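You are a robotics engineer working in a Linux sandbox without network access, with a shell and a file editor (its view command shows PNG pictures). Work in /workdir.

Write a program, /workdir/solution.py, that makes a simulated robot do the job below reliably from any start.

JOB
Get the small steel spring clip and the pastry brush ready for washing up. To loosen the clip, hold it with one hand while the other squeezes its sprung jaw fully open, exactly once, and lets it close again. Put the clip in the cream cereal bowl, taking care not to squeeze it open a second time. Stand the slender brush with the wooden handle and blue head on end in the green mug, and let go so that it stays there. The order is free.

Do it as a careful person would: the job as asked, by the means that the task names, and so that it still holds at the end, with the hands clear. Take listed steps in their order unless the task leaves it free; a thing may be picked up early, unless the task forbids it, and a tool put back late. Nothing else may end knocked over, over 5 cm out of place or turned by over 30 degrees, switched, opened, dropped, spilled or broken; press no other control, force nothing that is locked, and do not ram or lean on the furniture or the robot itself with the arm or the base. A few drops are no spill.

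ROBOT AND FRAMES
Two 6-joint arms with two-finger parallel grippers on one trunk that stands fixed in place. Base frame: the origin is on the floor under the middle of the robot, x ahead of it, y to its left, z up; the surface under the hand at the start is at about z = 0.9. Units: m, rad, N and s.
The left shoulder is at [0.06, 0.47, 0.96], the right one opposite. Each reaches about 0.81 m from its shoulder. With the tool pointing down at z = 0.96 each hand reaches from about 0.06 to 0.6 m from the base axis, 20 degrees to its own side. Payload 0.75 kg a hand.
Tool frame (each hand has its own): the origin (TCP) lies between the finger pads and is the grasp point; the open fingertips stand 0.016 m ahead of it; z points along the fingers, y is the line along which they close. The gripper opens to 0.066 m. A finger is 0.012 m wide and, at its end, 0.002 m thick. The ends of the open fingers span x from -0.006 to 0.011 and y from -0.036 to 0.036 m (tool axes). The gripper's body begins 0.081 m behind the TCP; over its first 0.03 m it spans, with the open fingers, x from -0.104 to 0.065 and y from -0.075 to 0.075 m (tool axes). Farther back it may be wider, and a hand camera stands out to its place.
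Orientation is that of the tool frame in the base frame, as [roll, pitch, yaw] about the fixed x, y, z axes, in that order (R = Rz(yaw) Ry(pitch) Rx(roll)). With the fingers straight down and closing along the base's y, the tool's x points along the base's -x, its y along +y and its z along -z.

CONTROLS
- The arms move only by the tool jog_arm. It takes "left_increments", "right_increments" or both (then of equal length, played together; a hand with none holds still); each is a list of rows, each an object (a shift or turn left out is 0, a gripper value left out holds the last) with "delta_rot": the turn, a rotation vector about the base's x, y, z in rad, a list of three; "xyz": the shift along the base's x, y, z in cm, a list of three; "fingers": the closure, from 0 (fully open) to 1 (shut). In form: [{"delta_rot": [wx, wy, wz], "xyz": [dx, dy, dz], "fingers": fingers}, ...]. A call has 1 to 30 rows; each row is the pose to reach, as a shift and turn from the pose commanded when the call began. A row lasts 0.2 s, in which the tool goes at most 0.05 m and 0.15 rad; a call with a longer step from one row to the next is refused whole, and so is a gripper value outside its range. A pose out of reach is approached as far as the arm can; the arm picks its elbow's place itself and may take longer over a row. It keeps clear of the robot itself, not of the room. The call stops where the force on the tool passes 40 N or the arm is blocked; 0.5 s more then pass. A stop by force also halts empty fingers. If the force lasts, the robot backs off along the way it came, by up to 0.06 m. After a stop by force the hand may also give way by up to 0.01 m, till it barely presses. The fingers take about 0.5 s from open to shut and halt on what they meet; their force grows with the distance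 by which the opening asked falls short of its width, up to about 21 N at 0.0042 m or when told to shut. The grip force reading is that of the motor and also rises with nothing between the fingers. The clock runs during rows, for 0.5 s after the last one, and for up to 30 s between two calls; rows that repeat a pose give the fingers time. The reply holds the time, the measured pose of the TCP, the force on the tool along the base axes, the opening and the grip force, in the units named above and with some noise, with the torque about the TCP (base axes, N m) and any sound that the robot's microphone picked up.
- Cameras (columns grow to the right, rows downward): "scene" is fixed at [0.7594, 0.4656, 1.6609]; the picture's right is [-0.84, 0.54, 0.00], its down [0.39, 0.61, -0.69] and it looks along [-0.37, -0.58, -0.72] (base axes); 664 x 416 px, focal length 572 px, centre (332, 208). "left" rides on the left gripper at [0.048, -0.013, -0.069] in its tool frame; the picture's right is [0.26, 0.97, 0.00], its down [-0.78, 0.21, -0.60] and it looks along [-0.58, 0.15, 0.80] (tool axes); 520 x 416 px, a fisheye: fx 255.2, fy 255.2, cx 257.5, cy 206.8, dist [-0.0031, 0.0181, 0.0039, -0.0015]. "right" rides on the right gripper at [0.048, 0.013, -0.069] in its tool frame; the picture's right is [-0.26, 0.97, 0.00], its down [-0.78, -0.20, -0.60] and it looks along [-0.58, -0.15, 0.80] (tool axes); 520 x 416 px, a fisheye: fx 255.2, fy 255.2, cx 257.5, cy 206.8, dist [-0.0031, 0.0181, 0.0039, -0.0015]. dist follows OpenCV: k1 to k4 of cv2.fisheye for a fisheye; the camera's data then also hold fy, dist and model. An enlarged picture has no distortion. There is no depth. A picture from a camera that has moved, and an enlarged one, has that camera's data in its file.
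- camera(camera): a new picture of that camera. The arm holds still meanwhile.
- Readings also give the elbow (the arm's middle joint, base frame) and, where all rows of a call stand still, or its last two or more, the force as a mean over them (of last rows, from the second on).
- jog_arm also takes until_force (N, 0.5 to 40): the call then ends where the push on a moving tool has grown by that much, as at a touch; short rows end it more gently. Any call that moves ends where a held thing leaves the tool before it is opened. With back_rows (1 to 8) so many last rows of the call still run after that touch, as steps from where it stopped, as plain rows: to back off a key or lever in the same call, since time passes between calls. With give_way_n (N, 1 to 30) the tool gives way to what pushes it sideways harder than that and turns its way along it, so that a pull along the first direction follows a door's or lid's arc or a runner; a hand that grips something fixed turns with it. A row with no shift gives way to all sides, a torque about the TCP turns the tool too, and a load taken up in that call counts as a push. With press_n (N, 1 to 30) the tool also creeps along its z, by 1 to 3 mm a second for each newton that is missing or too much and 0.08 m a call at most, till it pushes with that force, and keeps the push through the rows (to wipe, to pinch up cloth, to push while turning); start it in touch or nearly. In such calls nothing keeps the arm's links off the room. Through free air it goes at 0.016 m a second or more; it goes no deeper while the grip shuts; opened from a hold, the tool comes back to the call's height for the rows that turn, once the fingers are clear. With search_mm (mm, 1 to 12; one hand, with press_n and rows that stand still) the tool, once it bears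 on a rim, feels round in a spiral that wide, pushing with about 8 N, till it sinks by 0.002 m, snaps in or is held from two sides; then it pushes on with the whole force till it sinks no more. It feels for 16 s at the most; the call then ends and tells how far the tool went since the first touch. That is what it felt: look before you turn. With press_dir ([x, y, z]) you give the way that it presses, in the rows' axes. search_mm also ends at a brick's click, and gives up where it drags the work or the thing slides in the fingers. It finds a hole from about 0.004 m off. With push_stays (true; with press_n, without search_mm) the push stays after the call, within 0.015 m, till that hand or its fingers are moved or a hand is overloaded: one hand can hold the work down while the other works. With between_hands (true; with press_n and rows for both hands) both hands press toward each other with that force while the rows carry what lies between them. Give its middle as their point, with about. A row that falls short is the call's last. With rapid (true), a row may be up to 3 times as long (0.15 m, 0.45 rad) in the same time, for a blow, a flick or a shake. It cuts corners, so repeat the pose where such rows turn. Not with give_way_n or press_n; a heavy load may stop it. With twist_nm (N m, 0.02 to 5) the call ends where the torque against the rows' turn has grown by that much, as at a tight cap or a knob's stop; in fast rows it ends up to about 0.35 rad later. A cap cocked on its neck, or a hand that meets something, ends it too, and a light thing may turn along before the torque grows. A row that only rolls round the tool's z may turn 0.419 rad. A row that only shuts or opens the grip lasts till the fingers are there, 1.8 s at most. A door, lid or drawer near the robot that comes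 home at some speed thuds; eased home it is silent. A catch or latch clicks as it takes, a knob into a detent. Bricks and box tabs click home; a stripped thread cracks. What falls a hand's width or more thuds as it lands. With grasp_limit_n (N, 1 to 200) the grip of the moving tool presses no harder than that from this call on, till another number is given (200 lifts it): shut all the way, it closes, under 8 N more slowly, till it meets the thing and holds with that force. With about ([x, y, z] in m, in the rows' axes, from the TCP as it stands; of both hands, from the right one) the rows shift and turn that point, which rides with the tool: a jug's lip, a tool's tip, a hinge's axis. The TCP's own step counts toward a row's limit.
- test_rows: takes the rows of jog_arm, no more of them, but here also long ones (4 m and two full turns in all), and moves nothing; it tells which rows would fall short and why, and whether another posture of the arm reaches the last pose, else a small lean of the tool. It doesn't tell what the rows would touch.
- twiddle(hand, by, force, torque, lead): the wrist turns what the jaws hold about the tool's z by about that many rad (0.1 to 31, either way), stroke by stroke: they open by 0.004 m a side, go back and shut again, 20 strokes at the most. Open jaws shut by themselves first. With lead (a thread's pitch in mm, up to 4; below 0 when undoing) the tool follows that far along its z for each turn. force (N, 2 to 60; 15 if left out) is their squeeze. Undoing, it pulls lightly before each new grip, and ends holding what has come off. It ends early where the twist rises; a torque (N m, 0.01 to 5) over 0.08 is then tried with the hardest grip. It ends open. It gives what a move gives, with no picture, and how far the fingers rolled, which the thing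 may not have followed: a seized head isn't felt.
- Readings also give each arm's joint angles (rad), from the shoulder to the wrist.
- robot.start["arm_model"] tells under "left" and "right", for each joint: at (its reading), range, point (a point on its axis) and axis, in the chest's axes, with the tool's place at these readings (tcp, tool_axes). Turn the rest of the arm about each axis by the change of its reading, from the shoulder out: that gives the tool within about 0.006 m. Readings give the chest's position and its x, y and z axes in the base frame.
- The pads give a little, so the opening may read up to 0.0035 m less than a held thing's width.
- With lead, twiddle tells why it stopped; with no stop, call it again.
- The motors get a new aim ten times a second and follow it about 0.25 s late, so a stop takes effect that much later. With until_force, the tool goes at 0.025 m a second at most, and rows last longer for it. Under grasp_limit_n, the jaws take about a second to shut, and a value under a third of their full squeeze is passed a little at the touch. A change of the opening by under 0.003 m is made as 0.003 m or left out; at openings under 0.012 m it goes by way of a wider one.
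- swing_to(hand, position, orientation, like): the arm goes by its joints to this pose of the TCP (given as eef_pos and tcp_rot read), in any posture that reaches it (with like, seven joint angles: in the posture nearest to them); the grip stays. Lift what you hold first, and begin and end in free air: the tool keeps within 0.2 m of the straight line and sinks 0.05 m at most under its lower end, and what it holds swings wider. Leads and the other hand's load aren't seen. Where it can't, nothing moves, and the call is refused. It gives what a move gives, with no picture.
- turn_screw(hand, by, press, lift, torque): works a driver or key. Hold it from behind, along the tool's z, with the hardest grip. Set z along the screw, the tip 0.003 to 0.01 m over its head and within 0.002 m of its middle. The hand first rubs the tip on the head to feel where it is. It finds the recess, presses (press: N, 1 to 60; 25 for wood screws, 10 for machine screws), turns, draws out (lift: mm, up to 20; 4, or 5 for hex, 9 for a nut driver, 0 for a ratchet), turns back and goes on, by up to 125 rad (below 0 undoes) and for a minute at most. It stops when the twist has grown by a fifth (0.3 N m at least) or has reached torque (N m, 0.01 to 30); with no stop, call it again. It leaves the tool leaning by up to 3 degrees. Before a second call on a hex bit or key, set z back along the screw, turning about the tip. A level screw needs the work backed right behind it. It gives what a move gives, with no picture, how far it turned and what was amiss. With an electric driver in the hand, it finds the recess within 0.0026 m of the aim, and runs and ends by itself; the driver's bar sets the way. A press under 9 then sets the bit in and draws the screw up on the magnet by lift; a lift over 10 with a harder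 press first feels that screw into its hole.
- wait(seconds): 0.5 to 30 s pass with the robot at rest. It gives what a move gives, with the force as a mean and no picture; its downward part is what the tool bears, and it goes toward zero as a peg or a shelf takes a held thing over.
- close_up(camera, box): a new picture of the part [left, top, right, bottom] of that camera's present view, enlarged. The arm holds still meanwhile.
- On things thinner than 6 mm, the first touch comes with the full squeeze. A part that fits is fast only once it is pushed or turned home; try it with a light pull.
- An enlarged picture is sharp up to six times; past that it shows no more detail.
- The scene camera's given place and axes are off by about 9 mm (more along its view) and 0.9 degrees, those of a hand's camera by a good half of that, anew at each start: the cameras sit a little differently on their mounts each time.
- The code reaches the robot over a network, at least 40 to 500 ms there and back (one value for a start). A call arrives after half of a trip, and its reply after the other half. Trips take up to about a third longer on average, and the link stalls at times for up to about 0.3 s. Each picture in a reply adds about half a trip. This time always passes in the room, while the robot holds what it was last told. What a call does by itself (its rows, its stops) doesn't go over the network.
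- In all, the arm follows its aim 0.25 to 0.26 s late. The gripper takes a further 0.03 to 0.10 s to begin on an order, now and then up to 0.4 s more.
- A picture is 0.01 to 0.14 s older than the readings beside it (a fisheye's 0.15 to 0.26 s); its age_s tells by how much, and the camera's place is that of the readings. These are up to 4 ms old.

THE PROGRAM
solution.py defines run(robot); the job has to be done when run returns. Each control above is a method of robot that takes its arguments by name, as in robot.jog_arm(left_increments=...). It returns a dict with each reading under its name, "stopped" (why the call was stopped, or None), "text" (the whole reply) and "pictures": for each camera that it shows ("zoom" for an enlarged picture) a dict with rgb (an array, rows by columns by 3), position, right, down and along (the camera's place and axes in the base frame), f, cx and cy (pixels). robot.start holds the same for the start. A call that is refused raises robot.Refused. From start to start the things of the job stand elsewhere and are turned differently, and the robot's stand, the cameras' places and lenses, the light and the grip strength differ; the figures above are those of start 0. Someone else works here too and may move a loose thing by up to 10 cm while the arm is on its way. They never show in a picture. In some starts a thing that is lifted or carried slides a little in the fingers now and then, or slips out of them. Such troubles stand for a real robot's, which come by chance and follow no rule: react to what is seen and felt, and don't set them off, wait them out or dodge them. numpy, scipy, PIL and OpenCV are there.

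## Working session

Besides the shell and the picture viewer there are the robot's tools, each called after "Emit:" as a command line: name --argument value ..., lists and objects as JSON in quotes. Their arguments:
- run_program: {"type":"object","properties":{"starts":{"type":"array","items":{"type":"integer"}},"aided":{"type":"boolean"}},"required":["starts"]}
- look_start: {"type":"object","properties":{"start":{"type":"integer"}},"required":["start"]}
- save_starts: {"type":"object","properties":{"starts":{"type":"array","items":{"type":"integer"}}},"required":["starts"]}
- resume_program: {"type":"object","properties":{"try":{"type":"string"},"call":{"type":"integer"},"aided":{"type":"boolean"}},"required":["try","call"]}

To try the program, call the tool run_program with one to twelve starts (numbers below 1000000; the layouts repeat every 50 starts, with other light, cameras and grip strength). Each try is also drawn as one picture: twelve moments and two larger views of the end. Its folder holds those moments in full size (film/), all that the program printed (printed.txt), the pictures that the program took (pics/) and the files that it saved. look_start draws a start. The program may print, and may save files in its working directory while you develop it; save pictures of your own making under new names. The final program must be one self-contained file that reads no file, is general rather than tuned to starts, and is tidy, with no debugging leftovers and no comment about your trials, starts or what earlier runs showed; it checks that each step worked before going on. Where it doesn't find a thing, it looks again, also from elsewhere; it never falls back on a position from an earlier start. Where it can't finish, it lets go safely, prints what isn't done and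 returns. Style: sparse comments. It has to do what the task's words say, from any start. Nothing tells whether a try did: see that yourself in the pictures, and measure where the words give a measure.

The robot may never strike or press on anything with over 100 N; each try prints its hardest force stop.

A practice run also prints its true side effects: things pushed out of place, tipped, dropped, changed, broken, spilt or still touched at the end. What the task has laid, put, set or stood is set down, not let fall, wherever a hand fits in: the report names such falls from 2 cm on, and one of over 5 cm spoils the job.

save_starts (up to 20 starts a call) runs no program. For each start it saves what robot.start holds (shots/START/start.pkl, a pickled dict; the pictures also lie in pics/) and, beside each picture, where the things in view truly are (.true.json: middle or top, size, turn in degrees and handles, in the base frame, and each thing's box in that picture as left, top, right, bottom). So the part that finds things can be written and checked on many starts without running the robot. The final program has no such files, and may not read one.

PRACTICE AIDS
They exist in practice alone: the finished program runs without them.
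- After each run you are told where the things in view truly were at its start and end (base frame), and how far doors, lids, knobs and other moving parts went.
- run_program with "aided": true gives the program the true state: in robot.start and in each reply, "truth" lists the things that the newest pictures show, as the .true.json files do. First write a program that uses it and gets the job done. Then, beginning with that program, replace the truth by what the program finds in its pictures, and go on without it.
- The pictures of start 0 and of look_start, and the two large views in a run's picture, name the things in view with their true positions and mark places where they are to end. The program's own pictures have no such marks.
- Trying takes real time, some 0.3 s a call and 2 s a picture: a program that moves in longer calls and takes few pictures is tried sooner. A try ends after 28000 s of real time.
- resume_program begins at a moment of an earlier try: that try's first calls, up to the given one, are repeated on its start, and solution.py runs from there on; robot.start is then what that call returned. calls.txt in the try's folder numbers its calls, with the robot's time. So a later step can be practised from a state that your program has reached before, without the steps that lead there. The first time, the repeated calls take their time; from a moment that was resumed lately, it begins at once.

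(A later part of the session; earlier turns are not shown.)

View /workdir/dev/v.png

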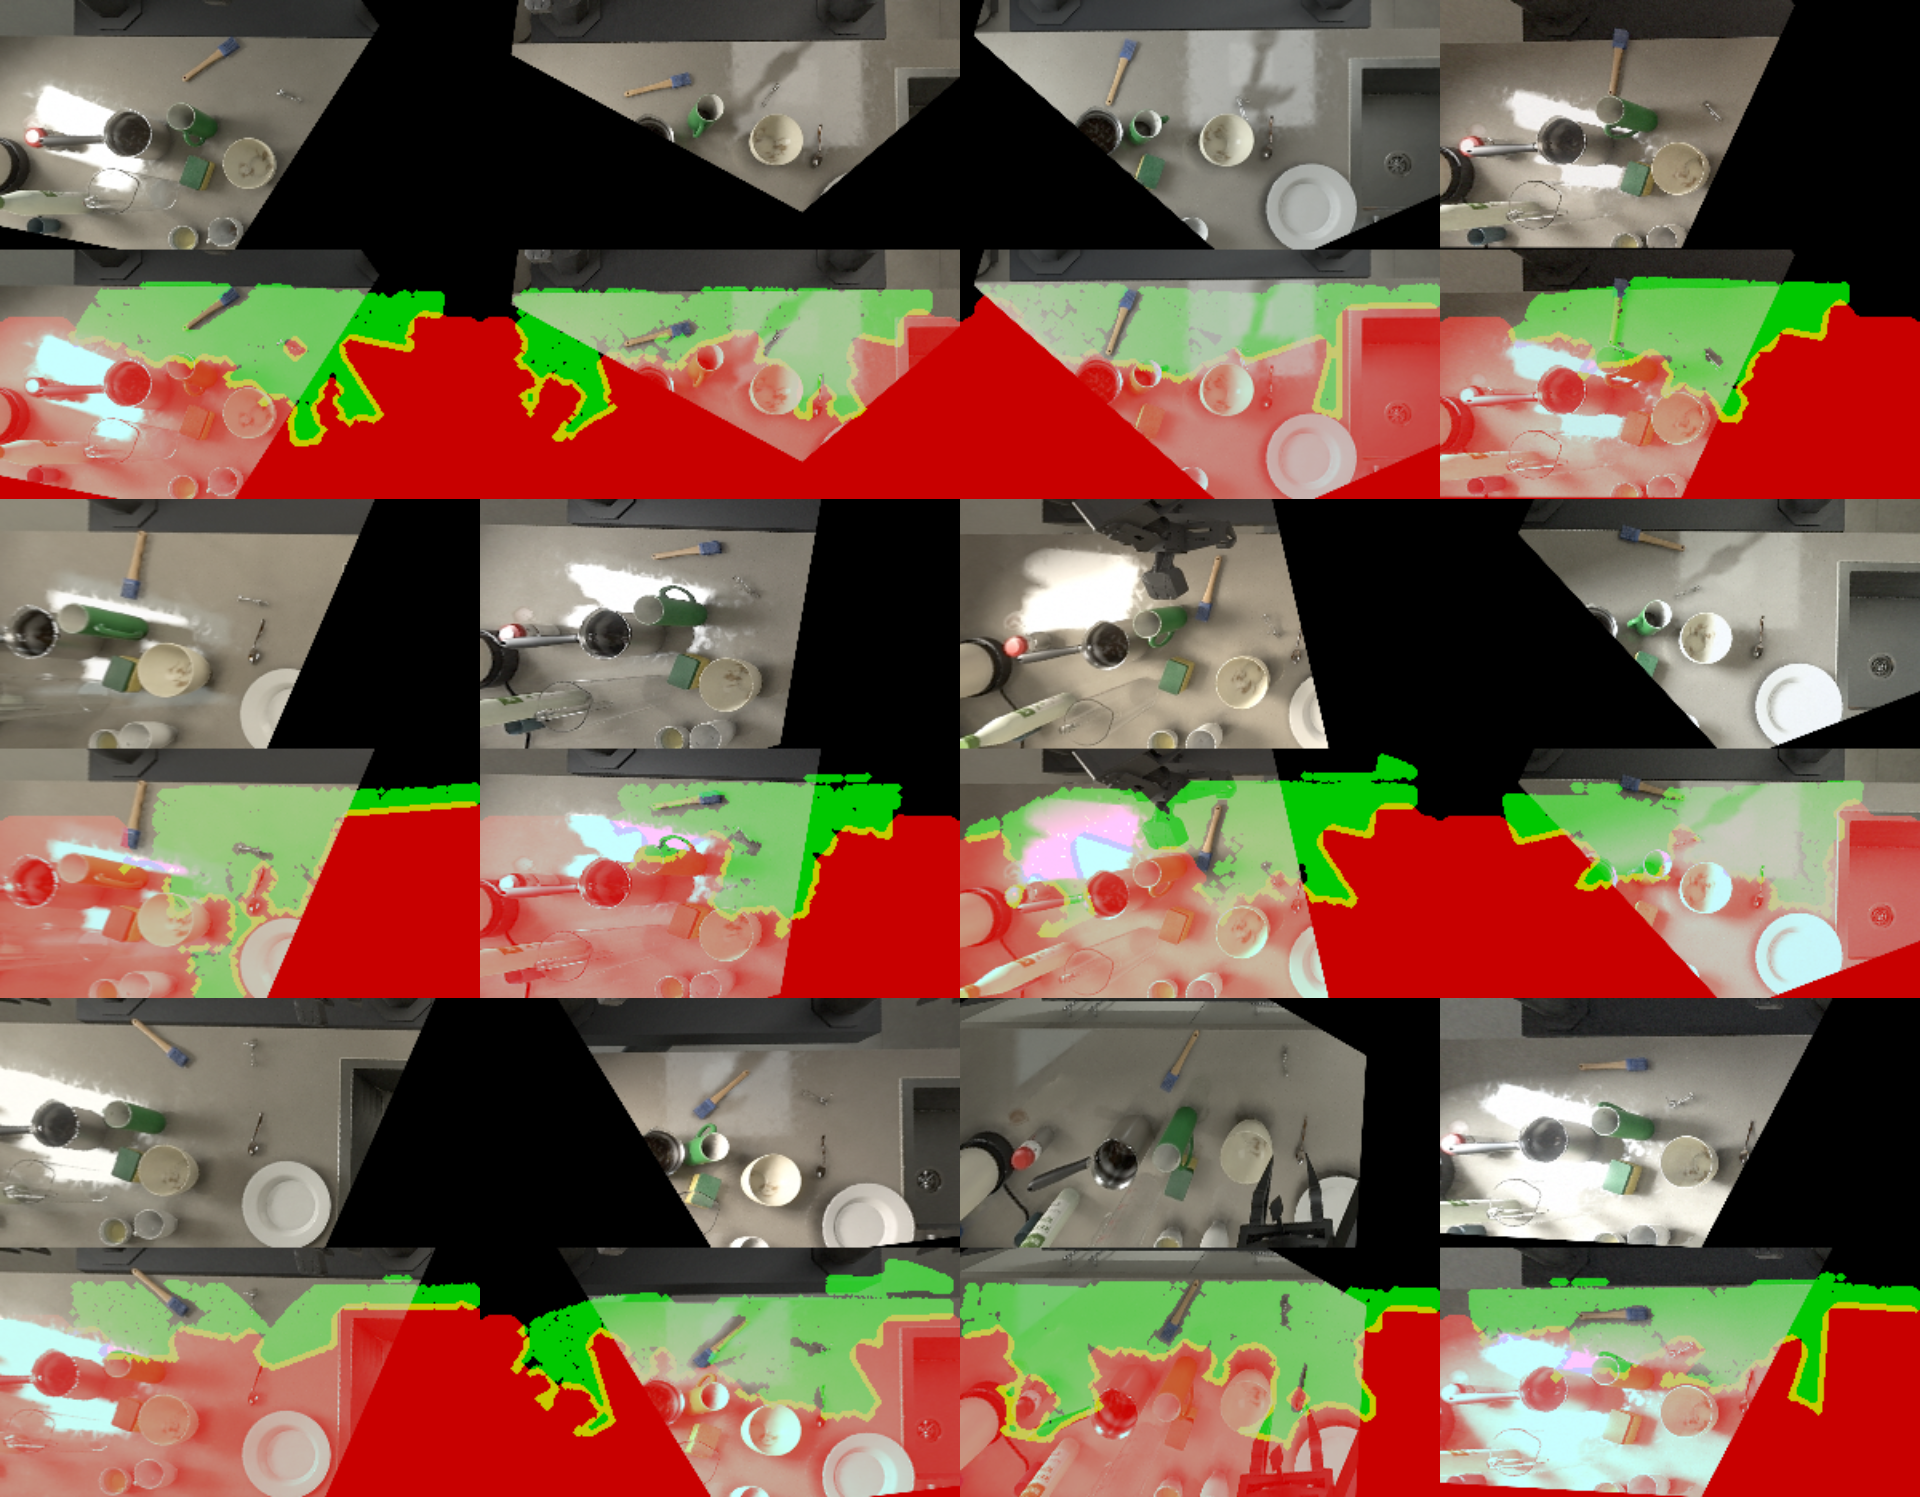

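```bash
cd /workdir/dev; wc -l src/*.py; cat src/a_kin.py src/b_view.py
```

```text
  167 src/a_kin.py
  122 src/b_view.py
  101 src/c_hand.py
  178 src/d_arm.py
  176 src/e_clip.py
  137 src/f_solid.py
   95 src/g_room.py
  260 src/h_plan.py
 1236 total
from functools import lru_cache

import cv2
import numpy as np
from scipy import ndimage
from scipy.optimize import least_squares
from scipy.spatial.distance import cdist
from scipy.spatial.transform import Rotation

UP = np.array([0.0, 0.0, 1.0])
SIDE = {"left": 1.0, "right": -1.0}
TABLE = 0.9
CELL = 0.005
GRID = np.dstack(list(np.mgrid[0.12:0.9:CELL, -0.75:0.75:CELL, TABLE:TABLE + 0.5]))  # the counter's plane
RANDOM = np.random.default_rng(0)


class Setback(Exception):
    """A step did not work out."""


# ---------------------------------------------------------------- geometry

def unit(v):
    return np.asarray(v, float) / (np.linalg.norm(v, axis=-1, keepdims=True) + 1e-12)


def rot(v):
    return cv2.Rodrigues(np.asarray(v, float))[0]


def rotvec(R):
    return Rotation.from_matrix(R).as_rotvec()


def rx(a):
    return rot([a, 0, 0])


def ry(a):
    return rot([0, a, 0])


def rz(a):
    return rot([0, 0, a])


def pose(R=np.eye(3), p=(0, 0, 0)):
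    T = np.eye(4)
    T[:3, :3], T[:3, 3] = R, p
    return T


def inv(T):
    return pose(T[:3, :3].T, -T[:3, :3].T @ T[:3, 3])


def apply(T, points):
    return np.asarray(points, float) @ T[:3, :3].T + T[:3, 3]


def shifted(T, by):
    return pose(T[:3, :3], T[:3, 3] + by)


def gap(A, B):
    """Distance and angle between two poses."""
    cos = (np.sum(A[:3, :3] * B[:3, :3]) - 1) / 2
    return np.linalg.norm(A[:3, 3] - B[:3, 3]), np.arccos(np.clip(cos, -1, 1))


def between(A, B, s):
    turn = rot(s * rotvec(B[:3, :3] @ A[:3, :3].T))
    return pose(turn @ A[:3, :3], A[:3, 3] + s * (B[:3, 3] - A[:3, 3]))


def through(R, point, place):
    """The pose with this orientation that brings a point of its own to a place."""
    return pose(R, place - R @ point)


def heading(v):
    return np.arctan2(v[1], v[0])


def placed(T, spheres):
    return np.c_[apply(T, spheres[:, :3]), spheres[:, 3]]


def ring(radius, height, angles):
    return np.c_[radius * np.cos(angles), radius * np.sin(angles), np.full(len(angles), height)]


def box(low, high):
    return np.stack(np.meshgrid(*zip(low, high)), -1).reshape(-1, 3)


def best_of(found):
    return max(list(found) + [(None, 0.0)], key=lambda f: f[1])


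def cheapest(cost, low, high, draws=400, steps=150):
    """Random search within bounds, then small steps from the best: parameters (or None) and cost."""
    low, high = np.array(low, float), np.array(high, float)
    best, least = None, np.inf
    for k in range(draws + steps):
        x = RANDOM.uniform(low, high)
        if k >= draws and best is not None:
            size = 0.12 * 0.1 ** ((k - draws) / steps)
            x = np.clip(best + RANDOM.normal(0, size * (high - low)) * (RANDOM.random(len(x)) < 0.5), low, high)
        value = cost(x)
        if value < least:
            best, least = x, value
    return best, least


# -------------------------------------------------------------- kinematics

class Kinematics:
    """A waist, two parallel joints and a spherical wrist."""

    def __init__(self, model, chest):
        used = [0, 1, 3, 4, 5, 6]
        points = np.array(model["point"]) + chest
        self.limits = np.array(model["range"])[used]
        self.sign = np.sign(model["axis"][0][2])
        self.shoulder = points[1]
        upper = points[3] - points[1]
        self.upper = np.linalg.norm(upper)
        self.fore = np.linalg.norm(points[5] - points[3])
        self.hand = np.linalg.norm(np.array(model["tcp"]) + chest - points[5])
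        ahead = rz(self.sign * model["at"][0])[:, 0]
        self.bend = np.arctan2(upper @ ahead, upper[2]) - model["at"][1]
        self.skew = np.eye(3)  # turns the hand from how it is read to how it is seen to stand

    def links(self, q):
        waist = rz(self.sign * q[0])
        elbow = self.shoulder + self.upper * (waist @ ry(q[1] + self.bend))[:, 2]
        fore = waist @ ry(q[1] + q[2])
        return elbow, elbow + self.fore * fore[:, 2], fore

    def forward(self, q):
        _, wrist, fore = self.links(q)
        R = fore @ rz(self.sign * q[3]) @ ry(q[4]) @ rz(self.sign * q[5])
        return pose(self.skew @ R, wrist + self.hand * R[:, 2])

    def inverse(self, T, spare=1.0):
        """Joints for a pose, clear of the limits, a stretched arm and a straight wrist; else None."""
        R = self.skew.T @ T[:3, :3]
        d = T[:3, 3] - self.hand * R[:, 2] - self.shoulder
        span = np.linalg.norm(d)
        if not 0.14 < span < self.upper + self.fore - 0.004 - 0.010 * spare or np.hypot(d[0], d[1]) < 0.08:
            return None
        waist, slope = heading(d), np.arctan2(np.hypot(d[0], d[1]), d[2])
        a = np.arccos((self.upper ** 2 + span ** 2 - self.fore ** 2) / (2 * self.upper * span))
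        b = np.arccos((self.fore ** 2 + span ** 2 - self.upper ** 2) / (2 * self.fore * span))
        lift = slope - a - self.bend
        W = (rz(waist) @ ry(slope + b)).T @ R
        q = np.array([self.sign * waist, lift, slope + b - lift, self.sign * np.arctan2(W[1, 2], W[0, 2]),
                      np.arccos(np.clip(W[2, 2], -1, 1)), self.sign * np.arctan2(W[2, 1], -W[2, 0])])
        return q if self.allows(q, spare) else None

    def allows(self, q, spare=0.0):
        margin = 0.02 + 0.05 * spare
        folded = 0.65 * np.cos(q[4]) + 0.76 * np.sin(q[4]) * np.cos(q[5])  # the hand's bracket against the forearm
        return (np.all(q > self.limits[:, 0] + margin) and np.all(q < self.limits[:, 1] - margin)
                and q[4] > 0.1 + 0.15 * spare and folded > -0.85 + 0.05 * spare)

# ---------------------------------------------------------------- pictures

def sample(image, uv, border=cv2.BORDER_CONSTANT):
    """Bilinear values of an image at an array of pixel positions."""
    flat = np.asarray(uv, np.float32).reshape(-1, 2)
    count = len(flat)
    flat = np.pad(flat, ((0, -count % 512), (0, 0))).reshape(-1, 512, 2)
    values = cv2.remap(image, flat, None, cv2.INTER_LINEAR, borderMode=border)
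    return values.reshape((-1,) + image.shape[2:])[:count].reshape(uv.shape[:-1] + image.shape[2:])


class View:
    """A picture and its camera; a hand's view also knows the tool's pose."""

    def __init__(self, picture):
        self.rgb = np.ascontiguousarray(picture["rgb"], np.uint8)
        self.height, self.width = self.rgb.shape[:2]
        axes = np.c_[picture["right"], picture["down"], picture["along"]]
        self.camera = pose(Rotation.from_matrix(axes).as_matrix(), picture["position"])
        self.f = float(picture["f"])
        self.centre = np.array([picture["cx"], picture["cy"]], float) - 0.5
        self.dist = picture["dist"] if picture.get("model") == "fisheye" else None
        self.tool = None
        self.free = np.ones(self.rgb.shape[:2], np.float32)
        if self.dist is not None:
            rows, cols = np.indices(self.free.shape)
            self.free[np.hypot(cols - self.centre[0], rows - self.centre[1]) > 1.03 * self.f] = 0
        self._slopes = self._tints = None

    def _bent(self, angle):
        return angle * (1 + np.polyval(np.r_[self.dist[::-1], 0], angle ** 2))

    def project(self, points, camera=None):
        camera = self.camera if camera is None else camera
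        d = (np.asarray(points) - camera[:3, 3]) @ camera[:3, :3]
        if self.dist is None:
            return self.centre + self.f * d[..., :2] / np.maximum(d[..., 2:], 1e-3)
        r = np.linalg.norm(d[..., :2], axis=-1, keepdims=True) + 1e-12
        return self.centre + self.f * d[..., :2] / r * self._bent(np.minimum(np.arctan2(r, d[..., 2:]), 1.6))

    def rays(self, uv):
        d = (np.asarray(uv, float) - self.centre) / self.f
        if self.dist is None:
            return unit(np.concatenate([d, np.ones_like(d[..., :1])], -1)) @ self.camera[:3, :3].T
        r = np.linalg.norm(d, axis=-1, keepdims=True) + 1e-12
        angles = np.linspace(0, 1.5, 300)
        angle = np.interp(r, self._bent(angles), angles)
        return np.concatenate([d / r * np.sin(angle), np.cos(angle)], -1) @ self.camera[:3, :3].T

    def on_plane(self, uv, z):
        rays = self.rays(uv)
        return self.camera[:3, 3] + rays * (z - self.camera[2, 3]) / np.minimum(rays[..., 2:], -0.05)

    def scale(self, point):
        """Pixels per metre at a point."""
        d = np.asarray(point) - self.camera[:3, 3]
        depth = np.linalg.norm(d, axis=-1) if self.dist is not None else d @ self.camera[:3, 2]
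        return self.f / np.maximum(depth, 0.01)

    def sees(self, points):
        return sample(self.free, self.project(points)) > 0.99

    def slopes(self):
        """The brightness gradient, in units of what stands out from the grain."""
        if self._slopes is None:
            grey = np.sqrt(cv2.cvtColor(self.rgb.astype(np.float32), cv2.COLOR_RGB2GRAY) + 12)
            grey = cv2.GaussianBlur(grey, (0, 0), 0.6)
            g = np.dstack([cv2.Scharr(grey, cv2.CV_32F, 1, 0), cv2.Scharr(grey, cv2.CV_32F, 0, 1)]) / 32
            self._slopes = g / np.float32(0.09 + 2.0 * np.median(np.abs(g)))
        return self._slopes


    def tints(self):
        """How cream, green, blue and wooden each pixel is; differences hardly depend on the colour cast."""
        if self._tints is None:
            logs = np.log(cv2.GaussianBlur(self.rgb.astype(np.float32), (0, 0), 0.7) + 10)
            mix = np.float32([[0.6, 0.8, -0.5], [-1.2, 1.5, -0.3], [-0.7, 0, 0.7], [1.2, -0.2, -1.0]])
            self._tints = logs @ mix.T / np.float32(0.2)
        return self._tints


def settle(view, T, match, pivot, reaches, freedom):
    """Pulls a model onto the picture; freedom is the covariance of its turn about the pivot and its shift."""
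    stiffness, moved = np.linalg.inv(freedom), np.zeros(6)
    for reach in reaches:
        hinge = apply(T, pivot)
        reach = max(2.0, reach * view.scale(hinge))
        points, n, s, response = match(T, reach)
        best = np.argmax(response * (1 - 0.35 * (s / reach) ** 2), 1)
        offset, strength, uv = s[best], response[np.arange(len(best)), best].clip(0, 1), view.project(points)
        G = np.stack([((view.project(points + 1e-4 * e) - uv) * n).sum(1) / 1e-4 for e in np.eye(3)], 1)
        J, x = np.c_[np.cross(points - hinge, G), G], np.zeros(6)
        for k in range(6):
            w = strength ** 2 / (1 + ((offset - J @ x) / max(0.8, reach * 0.7 ** k)) ** 2) / max(1.0, 0.3 * reach) ** 2
            x = np.linalg.solve(J.T @ (J * w[:, None]) + stiffness, J.T @ (w * offset) - stiffness @ moved)
        moved += x
        T = pose(rot(x[:3]), hinge + x[3:] - rot(x[:3]) @ hinge) @ T
    return T


def leeway(tilt, spin, shift):
    return np.diag([tilt, tilt, spin, shift, shift, shift]) ** 2


def lattice(view, place, shift, step, depths):
    """Places around one, spaced finely across the line of sight."""
    ray = unit(place - view.camera[:3, 3])
    a, across = unit(np.cross(ray, view.camera[:3, 0])), np.arange(-shift, shift + 1e-6, step)
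    return place + np.stack(np.meshgrid(across, across, depths), -1).reshape(-1, 3) @ [a, np.cross(ray, a), ray]


def frame(view, points, margin, camera=None):
    """A box of a camera's picture around points."""
    around = np.reshape(points, (-1, 1, 3)) + margin * np.r_[np.eye(3), -np.eye(3)]
    uv = view.project(around.reshape(-1, 3), camera)
    size = np.array([view.width, view.height])
    low, high = np.clip(uv.min(0), 0, size), np.clip(uv.max(0), 0, size)
    half = np.clip((high - low) / 2, 45, 190)
    half = np.maximum(half, 0.6 * half.max())
    middle = np.clip((low + high) / 2, half, size - half)
    return [int(v) for v in np.r_[middle - half, middle + half]]
```

```bash
cd /workdir/dev; cat src/c_hand.py src/d_arm.py src/e_clip.py
```

```text
# ------------------------------------------------------ the hand and its camera

OPENING = 0.066
TIP = np.array([0.0025, 0.0, 0.016])  # the middle of the fingertips in the tool frame
MOUNT = {hand: pose(Rotation.from_matrix(np.array([[0.256 * s, 0.9667, 0.0], [-0.7757, 0.2054 * s, -0.5967],
                                                   [-0.5768, 0.1528 * s, 0.8024]]).T).as_matrix(),
                    [0.0478, -0.0127 * s, -0.0704]) for hand, s in SIDE.items()}
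# Cross sections of a finger: z, half width, inner and outer face.
FINGER = np.array([[16, 5.0, 0.5, 1.6], [-24, 15.5, 3.2, 15.0], [-38, 19.5, 4.0, 20.0]]) / 1000
KNUCKLE = np.array([[-38, 19.5, 4.0, 20.0], [-46, 29.0, 4.0, 22.0], [-54, 31.0, 4.0, 24.0],
                    [-62, 25.0, 4.0, 26.0], [-78, 25.0, 4.0, 36.0]]) / 1000


def finger_corners(sections, width, side):
    return np.array([[TIP[0] + e * half, side * (width / 2 + y), z]
                     for z, half, inner, outer in sections for e in (1, -1) for y in (inner, outer)])


def hide(view, corners, margin=3):
    """Marks what lies behind a convex part as not in view."""
    mix = np.linspace(0, 1, 5)[:, None, None, None]
    points = (mix * corners[None, :, None] + (1 - mix) * corners[None, None]).reshape(-1, 3)
    points = points[(points - view.camera[:3, 3]) @ view.camera[:3, 2] > 0.003]
    if len(points) > 3:
        hull = cv2.convexHull(view.project(points).astype(np.int32))
        cv2.fillConvexPoly(view.free, hull, 0)
        cv2.polylines(view.free, [hull], True, 0, 2 * margin + 1)


def hide_fingers(view, tool, width, sides=(1, -1)):
    for side in sides:
        for sections in (FINGER, KNUCKLE):
            hide(view, apply(tool, finger_corners(sections, width, side)))


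@lru_cache(maxsize=None)
def hand_spheres(width):
    """The hand as spheres in the tool frame: x, y, z, radius."""
    balls = []
    for side in (1, -1):
        for z, half, y, r in ((15, 4, 1, 1), (9, 5, 2, 2), (2, 5.5, 4, 3), (-7, 7, 5.5, 4.5), (-18, 8.5, 8, 6),
                              (-32, 11, 11, 8), (-48, 18, 13, 11), (-66, 15, 20, 14)):
            balls += [[2.5 + e * half, side * (500 * width + y), z, r] for e in (-1, 0, 1)]
    balls += [[x, y, z, 15] for x in (-14, 12) for y in (-54, -36, -18, 0, 18, 36, 54) for z in (-93, -112)]
    balls += [[52, y, -76, 17] for y in (-12, 12)] + [[36, 0, -105, 18], [-45, 0, -122, 20]]
    balls += [[x, y, z, 17] for x, z in ((-72, -119), (-93, -109)) for y in (-10, 10)]
    balls += [[0, 0, z, 36] for z in (-135, -165, -200)]
    return np.array(balls) / 1000


def finger_outline(width):
    points, tangents = [], []
    for side in (1, -1):
        c = finger_corners(FINGER, width, side)
        for a, b, count in ((c[1], c[5], 14), (c[0], c[2], 10), (c[2], c[6], 14)):
            points += [a + t * (b - a) for t in np.linspace(0.08, 0.85, count)]
            tangents += [unit(b - a)] * count
    return np.array(points), np.array(tangents)


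def normals(view, points, tangents, camera=None):
    t = unit(view.project(points + 0.001 * tangents, camera) - view.project(points, camera))
    return np.stack([-t[..., 1], t[..., 0]], -1)


def nearest_edges(view, uv, n, reach):
    """Offset and strength of the clearest edge along each normal."""
    s = np.arange(-reach, reach + 0.1, 0.25)
    t = np.c_[n[:, 1], -n[:, 0]]
    at = uv[:, None] + n[:, None] * s[None, :, None]
    g = np.mean([sample(view.slopes(), at + k * t[:, None]) for k in (-2, -1, 0, 1, 2)], 0)
    g = ndimage.gaussian_filter1d(np.abs((g * n[:, None]).sum(-1)), 2, axis=1)
    best = np.argmax(g * (1 - 0.5 * (s / reach) ** 2), 1)
    return s[best], np.tanh(g[np.arange(len(uv)), best])


def fit_mount(view, hand, width):
    """Where the camera sits on the hand, from the outline of the open fingers."""
    points, tangents = finger_outline(width)
    n = normals(view, points, tangents, MOUNT[hand])
    blur = view.f / 200
    soft = cv2.GaussianBlur(view.slopes(), (0, 0), blur) * blur
    steps = np.arange(-0.018, 0.0181, 0.0012)
    shifts = np.stack(np.meshgrid(steps, steps, steps), -1).reshape(-1, 3)
    g = sample(soft, view.project(points[None] - shifts[:, None], MOUNT[hand]))
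    x = np.r_[shifts[np.argmax(np.tanh(np.abs((g * n).sum(-1))).mean(1))], 0, 0, 0]

    def mount(x):
        return pose(rot(x[3:]) @ MOUNT[hand][:3, :3], MOUNT[hand][:3, 3] + x[:3])

    for reach in (6, 4, 2.5):
        uv = view.project(points, mount(x))
        offset, weight = nearest_edges(view, uv, n, reach)
        x = least_squares(lambda x: np.r_[weight * (((view.project(points, mount(x)) - uv) * n).sum(1) - offset),
                                          x[3:] / [0.006, 0.001, 0.006]],
                          x, loss="soft_l1", f_scale=0.7, x_scale=0.001).x
    offset, weight = nearest_edges(view, view.project(points, mount(x)), n, 3)
    agree = ((np.abs(offset) < 1.3) & (weight > 0.35)).reshape(2, -1).mean(1)
    return mount(x), agree.min()



# -------------------------------------------------------------------- arms

PLAY = np.array([0.004, 0.028, 0.010, 0.005, 0.004, 0.004])  # the command that friction swallows at a reversal, rad


class Arm:
    def __init__(self, robot, hand):
        self.robot, self.hand = robot, hand
        self.kin = Kinematics(robot.start["arm_model"][hand], np.array(robot.start["chest position"]))
        self.read(robot.start)
        self.command, self.play, self.lag, self.way = self.q.copy(), PLAY.copy(), np.zeros(6), np.zeros(6)
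        self.other = None
        self.load, self.grip = None, None  # what is held, and its pose in the tool frame
        self.way_out = []  # the poses that lead back to free air
        self.mount, self.mount_match, self.skew_doubt = MOUNT[hand], 0.4, 0.07 ** 2 * np.eye(2)
        self.lens = View(robot.start["pictures"][hand])
        self.calibrate(robot.start["pictures"][hand])
        self.lens.camera = self.mount
        hide_fingers(self.lens, np.eye(4), OPENING)

    @property
    def tool(self):
        return self.kin.forward(self.q)

    def read(self, reply):
        self.q = np.array(reply[self.hand + "_joint angles"])[[0, 1, 3, 4, 5, 6]]
        self.width = reply[self.hand + "_gripper_width"]

    def spheres(self, q, width=None):
        """The hand and the arm at these joints; without a width, as they are and with the load."""
        T, (elbow, wrist, _) = self.kin.forward(q), self.kin.links(q)
        links = np.r_[np.linspace(wrist, elbow, 8), [(elbow + self.kin.shoulder) / 2 + 0.05 * UP]]
        parts = [placed(T, hand_spheres(round(width or self.width, 3))), np.c_[links, np.full(len(links), 0.04)]]
        if self.load and width is None:
            parts.append(placed(T @ self.grip, BODIES[self.load]))
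        return np.concatenate(parts)

    def follow(self, path, speed=1.0, widths=None):
        """Goes through joint waypoints, leading each joint by its friction. Returns why it stopped, if it did."""
        rows, start, last, aim = [], self.q, self.q, self.command
        middle, lead = self.lag - self.way * self.play / 2, self.command - self.q
        for k, q in enumerate(path):
            lead = np.clip(lead + 12 * (q - last), np.minimum(lead, middle - self.play / 2),
                           np.maximum(lead, middle + self.play / 2))
            fine = [self.kin.forward(aim + s * (q + lead - aim)) for s in np.linspace(0, 1, 7)]
            steps = np.array([gap(a, b) for a, b in zip(fine, fine[1:])]) / [0.04, 0.135]
            shares = np.linspace(0, 1, int(6 * steps.max() / speed) + 2)
            if k == len(path) - 1:
                shares = np.r_[shares[:-1], 1 - shares[1] * np.array([0.45, 0.15, 0, 0, 0])]
            rows += [(aim + s * (q + lead - aim), widths and widths[k]) for s in shares[1:]]
            last, aim = q, q + lead
        stopped = None
        while rows and not stopped:
            stopped, rows = self.send(rows[:30]), rows[30:]
        self.learn_friction(self.q - start)
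        return stopped

    def learn_friction(self, moved):
        lag, way = self.command - self.q, np.sign(moved) * (np.abs(moved) > 0.0025)
        swallowed = (self.lag - lag) * self.way
        if np.abs(moved).max() < 0.12 and lag.any():
            self.play = np.where(way * self.way < 0, 0.75 * self.play + 0.22 * swallowed, self.play)
            self.play = np.where((way == 0) & (swallowed > self.play), 1.05 * swallowed, self.play)
            self.play = np.clip(self.play, 0.5 * PLAY, PLAY * [2.5, 1.6, 2, 1.3, 1.3, 1.3])
        self.lag = np.where((way != 0) | (swallowed < 0), lag, self.lag)
        self.way = np.where(way != 0, way, self.way)

    def send(self, rows):
        origin, increments = self.kin.forward(self.command), []
        for q, width in rows:
            T = self.kin.forward(q)
            row = {"xyz": (100 * (T[:3, 3] - origin[:3, 3])).tolist(),
                   "delta_rot": (rotvec(T[:3, :3] @ origin[:3, :3].T) @ self.kin.skew).tolist()}
            if width is not None:
                row["fingers"] = float(np.clip(1 - width / OPENING, 0, 1))
            increments.append(row)
        reply = self.robot.jog_arm(**{self.hand + "_increments": increments})
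        self.read(reply)
        self.other.read(reply)
        self.command = rows[-1][0]
        if reply["stopped"]:
            self.command, self.lag = self.q.copy(), np.zeros(6)
        return reply["stopped"]

    def line(self, A, B, spare=0.0, step=0.02):
        """Joint waypoints along a straight line, or None."""
        count = int(max(np.array(gap(A, B)) / [step, 4 * step])) + 1
        path = [self.kin.inverse(A, -0.35)]
        for k in range(count):
            q = self.kin.inverse(between(A, B, (k + 1) / count), spare)
            if q is None or (path[-1] is not None and np.abs(q - path[-1]).max() > 0.9):
                return None
            path.append(q)
        return path[1:]

    def check_load(self):
        if self.load and self.width < 0.003:
            lost, self.load = self.load, None
            raise Setback("the %s has left the %s hand" % (lost, self.hand))

    def move(self, plan, speed):
        """Follows the path that plan() gives, and goes on if the load only stirred in the fingers."""
        for _ in range(4):
            path = plan()
            if path is None:
                raise Setback("the %s arm has no way to its next pose" % self.hand)
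            stopped = self.follow(path, speed)
            self.check_load()
            if not stopped:
                return
            if "held thing" not in stopped:
                break
        raise Setback("the %s arm was stopped: %s" % (self.hand, stopped))

    def go(self, T, speed=0.4, within=1.0):
        """Moves along a straight line and trims what is left."""
        for _ in range(4):
            self.move(lambda: self.line(self.tool, T), speed)
            if gap(self.tool, T)[0] < within:
                break
        note('go', self.hand, 1e3 * (self.tool - T)[:3, 3])  #D
        if gap(self.tool, T)[0] > 0.02:
            raise Setback("the %s hand did not get where it was sent" % self.hand)

    def set_width(self, width, rows=1):
        self.send([(self.command, w) for w in np.linspace(self.width, width, rows + 1)[1:]] + [(self.command, width)] * 3)

    def release(self, width):
        self.load = None
        for _ in range(3):
            if self.width < width - 0.004:
                self.set_width(width, 4)

    def calibrate(self, picture):
        if self.mount_match < 0.85 and self.width > 0.06:
            mount, match = fit_mount(View(picture), self.hand, self.width)
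            if match > self.mount_match:
                self.mount, self.mount_match = mount, match

    def view_of(self, picture):
        view = View(picture)
        read = view.camera @ inv(MOUNT[self.hand])
        view.tool = pose(self.kin.skew @ read[:3, :3], read[:3, 3])
        view.camera = view.tool @ self.mount
        hide_fingers(view, view.tool, self.width)
        return view

    def look(self):
        picture = self.robot.camera(camera=self.hand)["pictures"][self.hand]
        self.calibrate(picture)
        return self.view_of(picture)

    def zoom(self, points, margin):
        part = frame(self.lens, points, margin, self.tool @ self.mount)
        return self.view_of(self.robot.close_up(camera=self.hand, box=part)["pictures"]["zoom"])

    def level(self, view, found):
        """Learns the hand's skew from things that stand on the counter; returns the correction for this view."""
        rows, values = [], []
        for name, T in found.items():
            middle = SOLIDS[name].bounds.mean(0)
            place, doubt = apply(T, middle), max(1.0, 700 / view.scale(T[:3, 3])) ** 2
            rows.append(np.cross(place - view.tool[:3, 3], UP)[:2] / (0.014 * doubt))
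            values.append((TABLE + max(middle[2], 0.005) - place[2]) / (0.014 * doubt))
            if name != "brush":
                rows += list(np.eye(2) / (0.02 * doubt))
                values += list(np.cross(T[:3, 2], UP)[:2] / (0.02 * doubt))
        if not rows:
            return np.eye(4)
        rows = np.array(rows)
        self.skew_doubt = np.linalg.inv(np.linalg.inv(self.skew_doubt + 0.008 ** 2 * np.eye(2)) + rows.T @ rows)
        turn = rot(np.r_[self.skew_doubt @ rows.T @ values, 0])
        self.kin.skew = turn @ self.kin.skew
        correction = through(turn, view.tool[:3, 3], view.tool[:3, 3])
        view.tool, view.camera = correction @ view.tool, correction @ view.camera
        return correction

# ---------------------------------------------------------- seeing the clip
# The clip's frame, as it rests lever up: origin under the coil, x toward the hook, z up.

WIRE = 0.00078
COIL = np.array([0.0, 0.0, 0.0089])
HOOK = np.array([0.0585, 0.0, 0.0085])
JAW_TRAVEL = np.radians(44)
CLIP_BODY = np.array([[-2, 5.7, 4.4], [-20, 5.8, 0.7], [-19.7, -5.6, 0.7], [7.6, -4.2, 6.1], [61.4, -5.6, 13.7],
                      [63.6, -5.6, 12.4], [64.1, -5.6, 9], [63.2, -5.5, 6.5], [54.5, -5.3, 2.5], [50.6, -4.1, 1.2],
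                      [48.4, -0.3, 0.4], [50.3, 3.6, 1.1], [54.3, 5.1, 2.5], [63.2, 5.5, 6.6], [64, 5.6, 9.5],
                      [63.4, 5.6, 12.6], [61.4, 5.6, 14], [4.3, -1.3, 5.6]]) / 1000
CLIP_LEVER = np.array([[-21.5, 5.9, 3.9], [-21.3, -5.6, 3.3], [9.4, 4.4, 40.8], [11.3, -1, 41.9],
                       [9.6, -7.6, 38.6], [-4.4, 4.1, 12.5]]) / 1000
CLIP_CORNERS = np.r_[CLIP_BODY, CLIP_LEVER]
RESTS = [np.eye(3), rx(np.radians(86.6)), rx(np.radians(-92.3))]  # lever up, and on either side
COIL_TURNS = 0.004 * np.array([[np.cos(16 * t), t, np.sin(16 * t)] for t in np.linspace(-1, 1, 150)])


def clip_wire(step, opened=0.0):
    """Points along the wire, their directions and their part: 0 jaw, 1 stem, 2 hook, 3 lever."""
    points, tangents, parts = [], [], []
    for line in (CLIP_BODY, (CLIP_LEVER - COIL) @ ry(opened).T + COIL):
        for a, b in zip(line, line[1:]):
            count = max(1, round(np.linalg.norm(b - a) / step))
            for t in (np.arange(count) + 0.5) / count:
                points.append(a + t * (b - a))
                tangents.append(unit(b - a))
                parts.append(np.digitize(points[-1][0], [0.0, 0.047]) if line is CLIP_BODY else 3)
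    return np.array(points), np.array(tangents), np.array(parts)


def wire_response(view, points, tangents, reach):
    """How much the picture looks like a wire, at offsets across each model point."""
    uv, scale = view.project(points), view.scale(points.mean(0))
    nearness = view.scale(points)[:, None] / scale
    t = view.project(points + 0.001 * tangents) - uv
    usable = view.sees(points) & (np.linalg.norm(t / nearness, axis=1) > 0.0003 * scale)
    t = unit(t)
    n = np.c_[-t[:, 1], t[:, 0]]
    half = round(2 * (WIRE * scale + 0.8))
    s = 0.5 * np.arange(-int(2 * reach) - 3 * half, int(2 * reach) + 3 * half + 1)
    at = (uv[:, None] + (n * nearness)[:, None] * s[None, :, None]).astype(np.float32)
    along = (max(1.5, 0.0008 * scale) * t[:, None]).astype(np.float32)
    g = sum(cv2.remap(view.slopes(), at + k * along, None, cv2.INTER_LINEAR) for k in (-1, 0, 1)) / 3
    g = (g[..., 0] * n[:, :1] + g[..., 1] * n[:, 1:]).astype(np.float32)
    busy = np.tanh(cv2.dilate(np.abs(g), np.ones((1, 3))))
    inner = cv2.blur(busy, (2 * half + 1, 1))
    outer = (cv2.blur(busy, (4 * half + 1, 1)) * (4 * half + 1) - inner * (2 * half + 1)) / (2 * half)
    window = np.ones((1, 2 * half + 1))
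    two_sided = np.tanh(1.5 * np.minimum(cv2.dilate(g, window), cv2.dilate(-g, window)).clip(0))
    response = cv2.GaussianBlur((inner - 0.6 * outer) * two_sided, (5, 1), 1.0)[:, 3 * half:-3 * half]
    return n / nearness, s[3 * half:-3 * half], response * usable[:, None], usable


def coil_match(view, T):
    """How much busier the picture is on the coil than around it."""
    inside, around = (apply(T, COIL + k * COIL_TURNS) for k in (1.0, 2.0))
    if view.sees(inside).mean() < 0.7:
        return np.nan
    inside, around = (np.tanh(0.7 * np.linalg.norm(sample(view.slopes(), view.project(p)), axis=1))
                      for p in (inside, around))
    return inside.mean() - np.quantile(around, 0.3)


def clip_score(view, T, wire):
    """The match of the whole clip; its worst part in view counts extra."""
    points, tangents, parts = wire
    *_, response, usable = wire_response(view, apply(T, points), tangents @ T[:3, :3].T, 1.0)
    if usable.mean() < 0.25:
        return 0.0
    values, coil = response.max(1), coil_match(view, T)
    each = [values[usable & (parts == k)].mean() for k in range(4) if np.sum(usable & (parts == k)) > 7]
    return 0.55 * values[usable].mean() + 0.3 * np.nanmin(each + [coil]) + 0.15 * np.nan_to_num(coil, nan=min(each))


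def fit_clip(view, T, wire, turn):
    def match(T, reach):
        points = apply(T, wire[0])
        return (points,) + wire_response(view, points, wire[1] @ T[:3, :3].T, reach)[:3]

    T = settle(view, T, match, HOOK, (0.003, 0.002, 0.002, 0.0015, 0.001), leeway(turn, turn, 0.02))
    return T, clip_score(view, T, wire)


def stroke(direction, half):
    kernel = np.zeros((2 * half + 1, 2 * half + 1), np.uint8)
    ends = np.round(half + half * np.array([direction, -direction])).astype(int).tolist()
    return cv2.line(kernel, ends[0], ends[1], 1)


def line_maps(view, scale):
    """Thin lines in eight directions, spread by the search's tolerance."""
    maps = []
    for angle in np.arange(8) * np.pi / 8:
        t = np.array([np.cos(angle), np.sin(angle)], np.float32)
        n = np.array([-t[1], t[0]])
        along = stroke(t, max(3, int(0.0015 * scale))).astype(np.float32)
        g = cv2.filter2D(view.slopes() @ n, -1, along / along.sum())
        across = stroke(n, round(WIRE * scale + 1.1))
        maps.append(np.tanh(1.3 * np.minimum(cv2.dilate(g, across), cv2.dilate(-g, across)).clip(0)) * view.free)
    maps = np.array(maps)
    r = max(1, round(0.0014 * scale))
    disc = cv2.getStructuringElement(cv2.MORPH_ELLIPSE, (2 * r + 1, 2 * r + 1))
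    spread = [cv2.GaussianBlur(cv2.dilate(m, disc), (0, 0), 0.6 * r) for m in (maps - 0.6 * np.roll(maps, 4, 0)).clip(0)]
    spread = np.array([m - 0.7 * cv2.blur(m, (14 * r + 1, 14 * r + 1)) for m in spread])
    return spread, cv2.GaussianBlur(maps.mean(0), (0, 0), 0.002 * scale)


def search_clip(view, turns, places, keep, turn=0.05):
    """The best match among these orientations with the coil at these places: pose, score."""
    places = places[view.sees(places)]
    if not len(places):
        return None, 0.0
    scale = float(np.median(view.scale(places)))
    maps, busy = line_maps(view, scale)
    wide = 2 * int(0.008 * scale) + 1
    busy = busy * (busy > 0.6 * cv2.dilate(busy, np.ones((wide, wide))))
    places = places[np.argsort(-sample(busy, view.project(places)))[:1500]]
    points, tangents, _ = clip_wire(0.006)
    axes = view.camera[:3, :3]
    origins = ((places - view.camera[:3, 3]) @ axes).astype(np.float32)
    scores = []
    for R in turns:
        local, d = ((points - COIL) @ R.T @ axes).astype(np.float32), (tangents @ R.T @ axes).astype(np.float32)
        z = np.maximum(origins[:, None, 2] + local[:, 2], 0.01)
        x, y = (origins[:, None, 0] + local[:, 0]) / z, (origins[:, None, 1] + local[:, 1]) / z
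        way = np.rint(np.arctan2(d[:, 1] - y * d[:, 2], d[:, 0] - x * d[:, 2]) * (8 / np.pi)).astype(int) & 7
        col = np.clip(view.f * x + float(view.centre[0] + 0.5), 0, view.width - 1).astype(int)
        row = np.clip(view.f * y + float(view.centre[1] + 0.5), 0, view.height - 1).astype(int)
        scores.append(maps[way, row, col].mean(1))
    scores, wire, found = np.array(scores), clip_wire(0.0015), []
    for _ in range(keep):
        i, j = np.unravel_index(np.argmax(scores), scores.shape)
        alike = np.einsum("nij,ij->n", turns, turns[i]) > 1 + 2 * np.cos(0.2)
        scores[np.ix_(alike, np.linalg.norm(places - places[j], axis=1) < 0.005)] = -1
        found.append(fit_clip(view, through(turns[i], COIL, places[j]), wire, turn))
    return polish_clip(view, best_of(found)[0], wire, turn)


def polish_clip(view, T, wire, turn):
    """Refits from other distances and pitches, which one picture tells apart least."""
    if T is None:
        return None, 0.0
    ray = apply(T, HOOK) - view.camera[:3, 3]
    starts = [shifted(T @ through(ry(pitch), HOOK, HOOK), further * ray)
              for pitch in (-0.12, -0.06, 0, 0.06, 0.12) for further in (-0.04, 0, 0.04)]
    return best_of(fit_clip(view, start, wire, turn) for start in starts)


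def find_clip(view):
    """The clip lying on the counter, anywhere in an enlarged picture: pose, score."""
    step = max(2, int(0.0016 * view.scale(view.on_plane([view.width / 2, view.height / 2], TABLE))))
    uv = np.mgrid[0:view.width:step, 0:view.height:step].reshape(2, -1).T
    places = np.concatenate([view.on_plane(uv, TABLE + height) for height in (0.003, 0.017)])
    turns = np.array([rz(a) @ rest for rest in RESTS + [ry(0.17)] for a in np.radians(np.arange(0, 360, 4))])
    return search_clip(view, turns, places, 10)


def track_clip(view, T, shift, swing, axis, turn=0.05):
    """The clip near an expected pose, shifted or swung about an axis: pose, score."""
    coil = apply(T, COIL)
    places = lattice(view, coil, shift, 0.0015, np.linspace(-shift, shift, 2 * int(shift / 0.006) + 1))
    turns = np.array([rot(k * axis) @ T[:3, :3] for k in np.linspace(-swing, swing, 2 * int(swing / 0.05) + 1)])
    return best_of([polish_clip(view, T, clip_wire(0.0015), turn), search_clip(view, turns, places, 4, turn)])


def track_jaw(view, T):
    """The clip between the squeezing fingers: its pose, the share of its travel that the jaw has gone, score."""
    found = []
    for share in np.linspace(0, 1, 7):
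        wire = clip_wire(0.0015, share * JAW_TRAVEL)
        for pitch in (-0.16, -0.08, 0, 0.08, 0.16):
            fitted, score = fit_clip(view, T @ through(ry(pitch), HOOK, HOOK), wire, 0.012)
            found.append((fitted, share, score))
    return max(found, key=lambda f: f[2])
```

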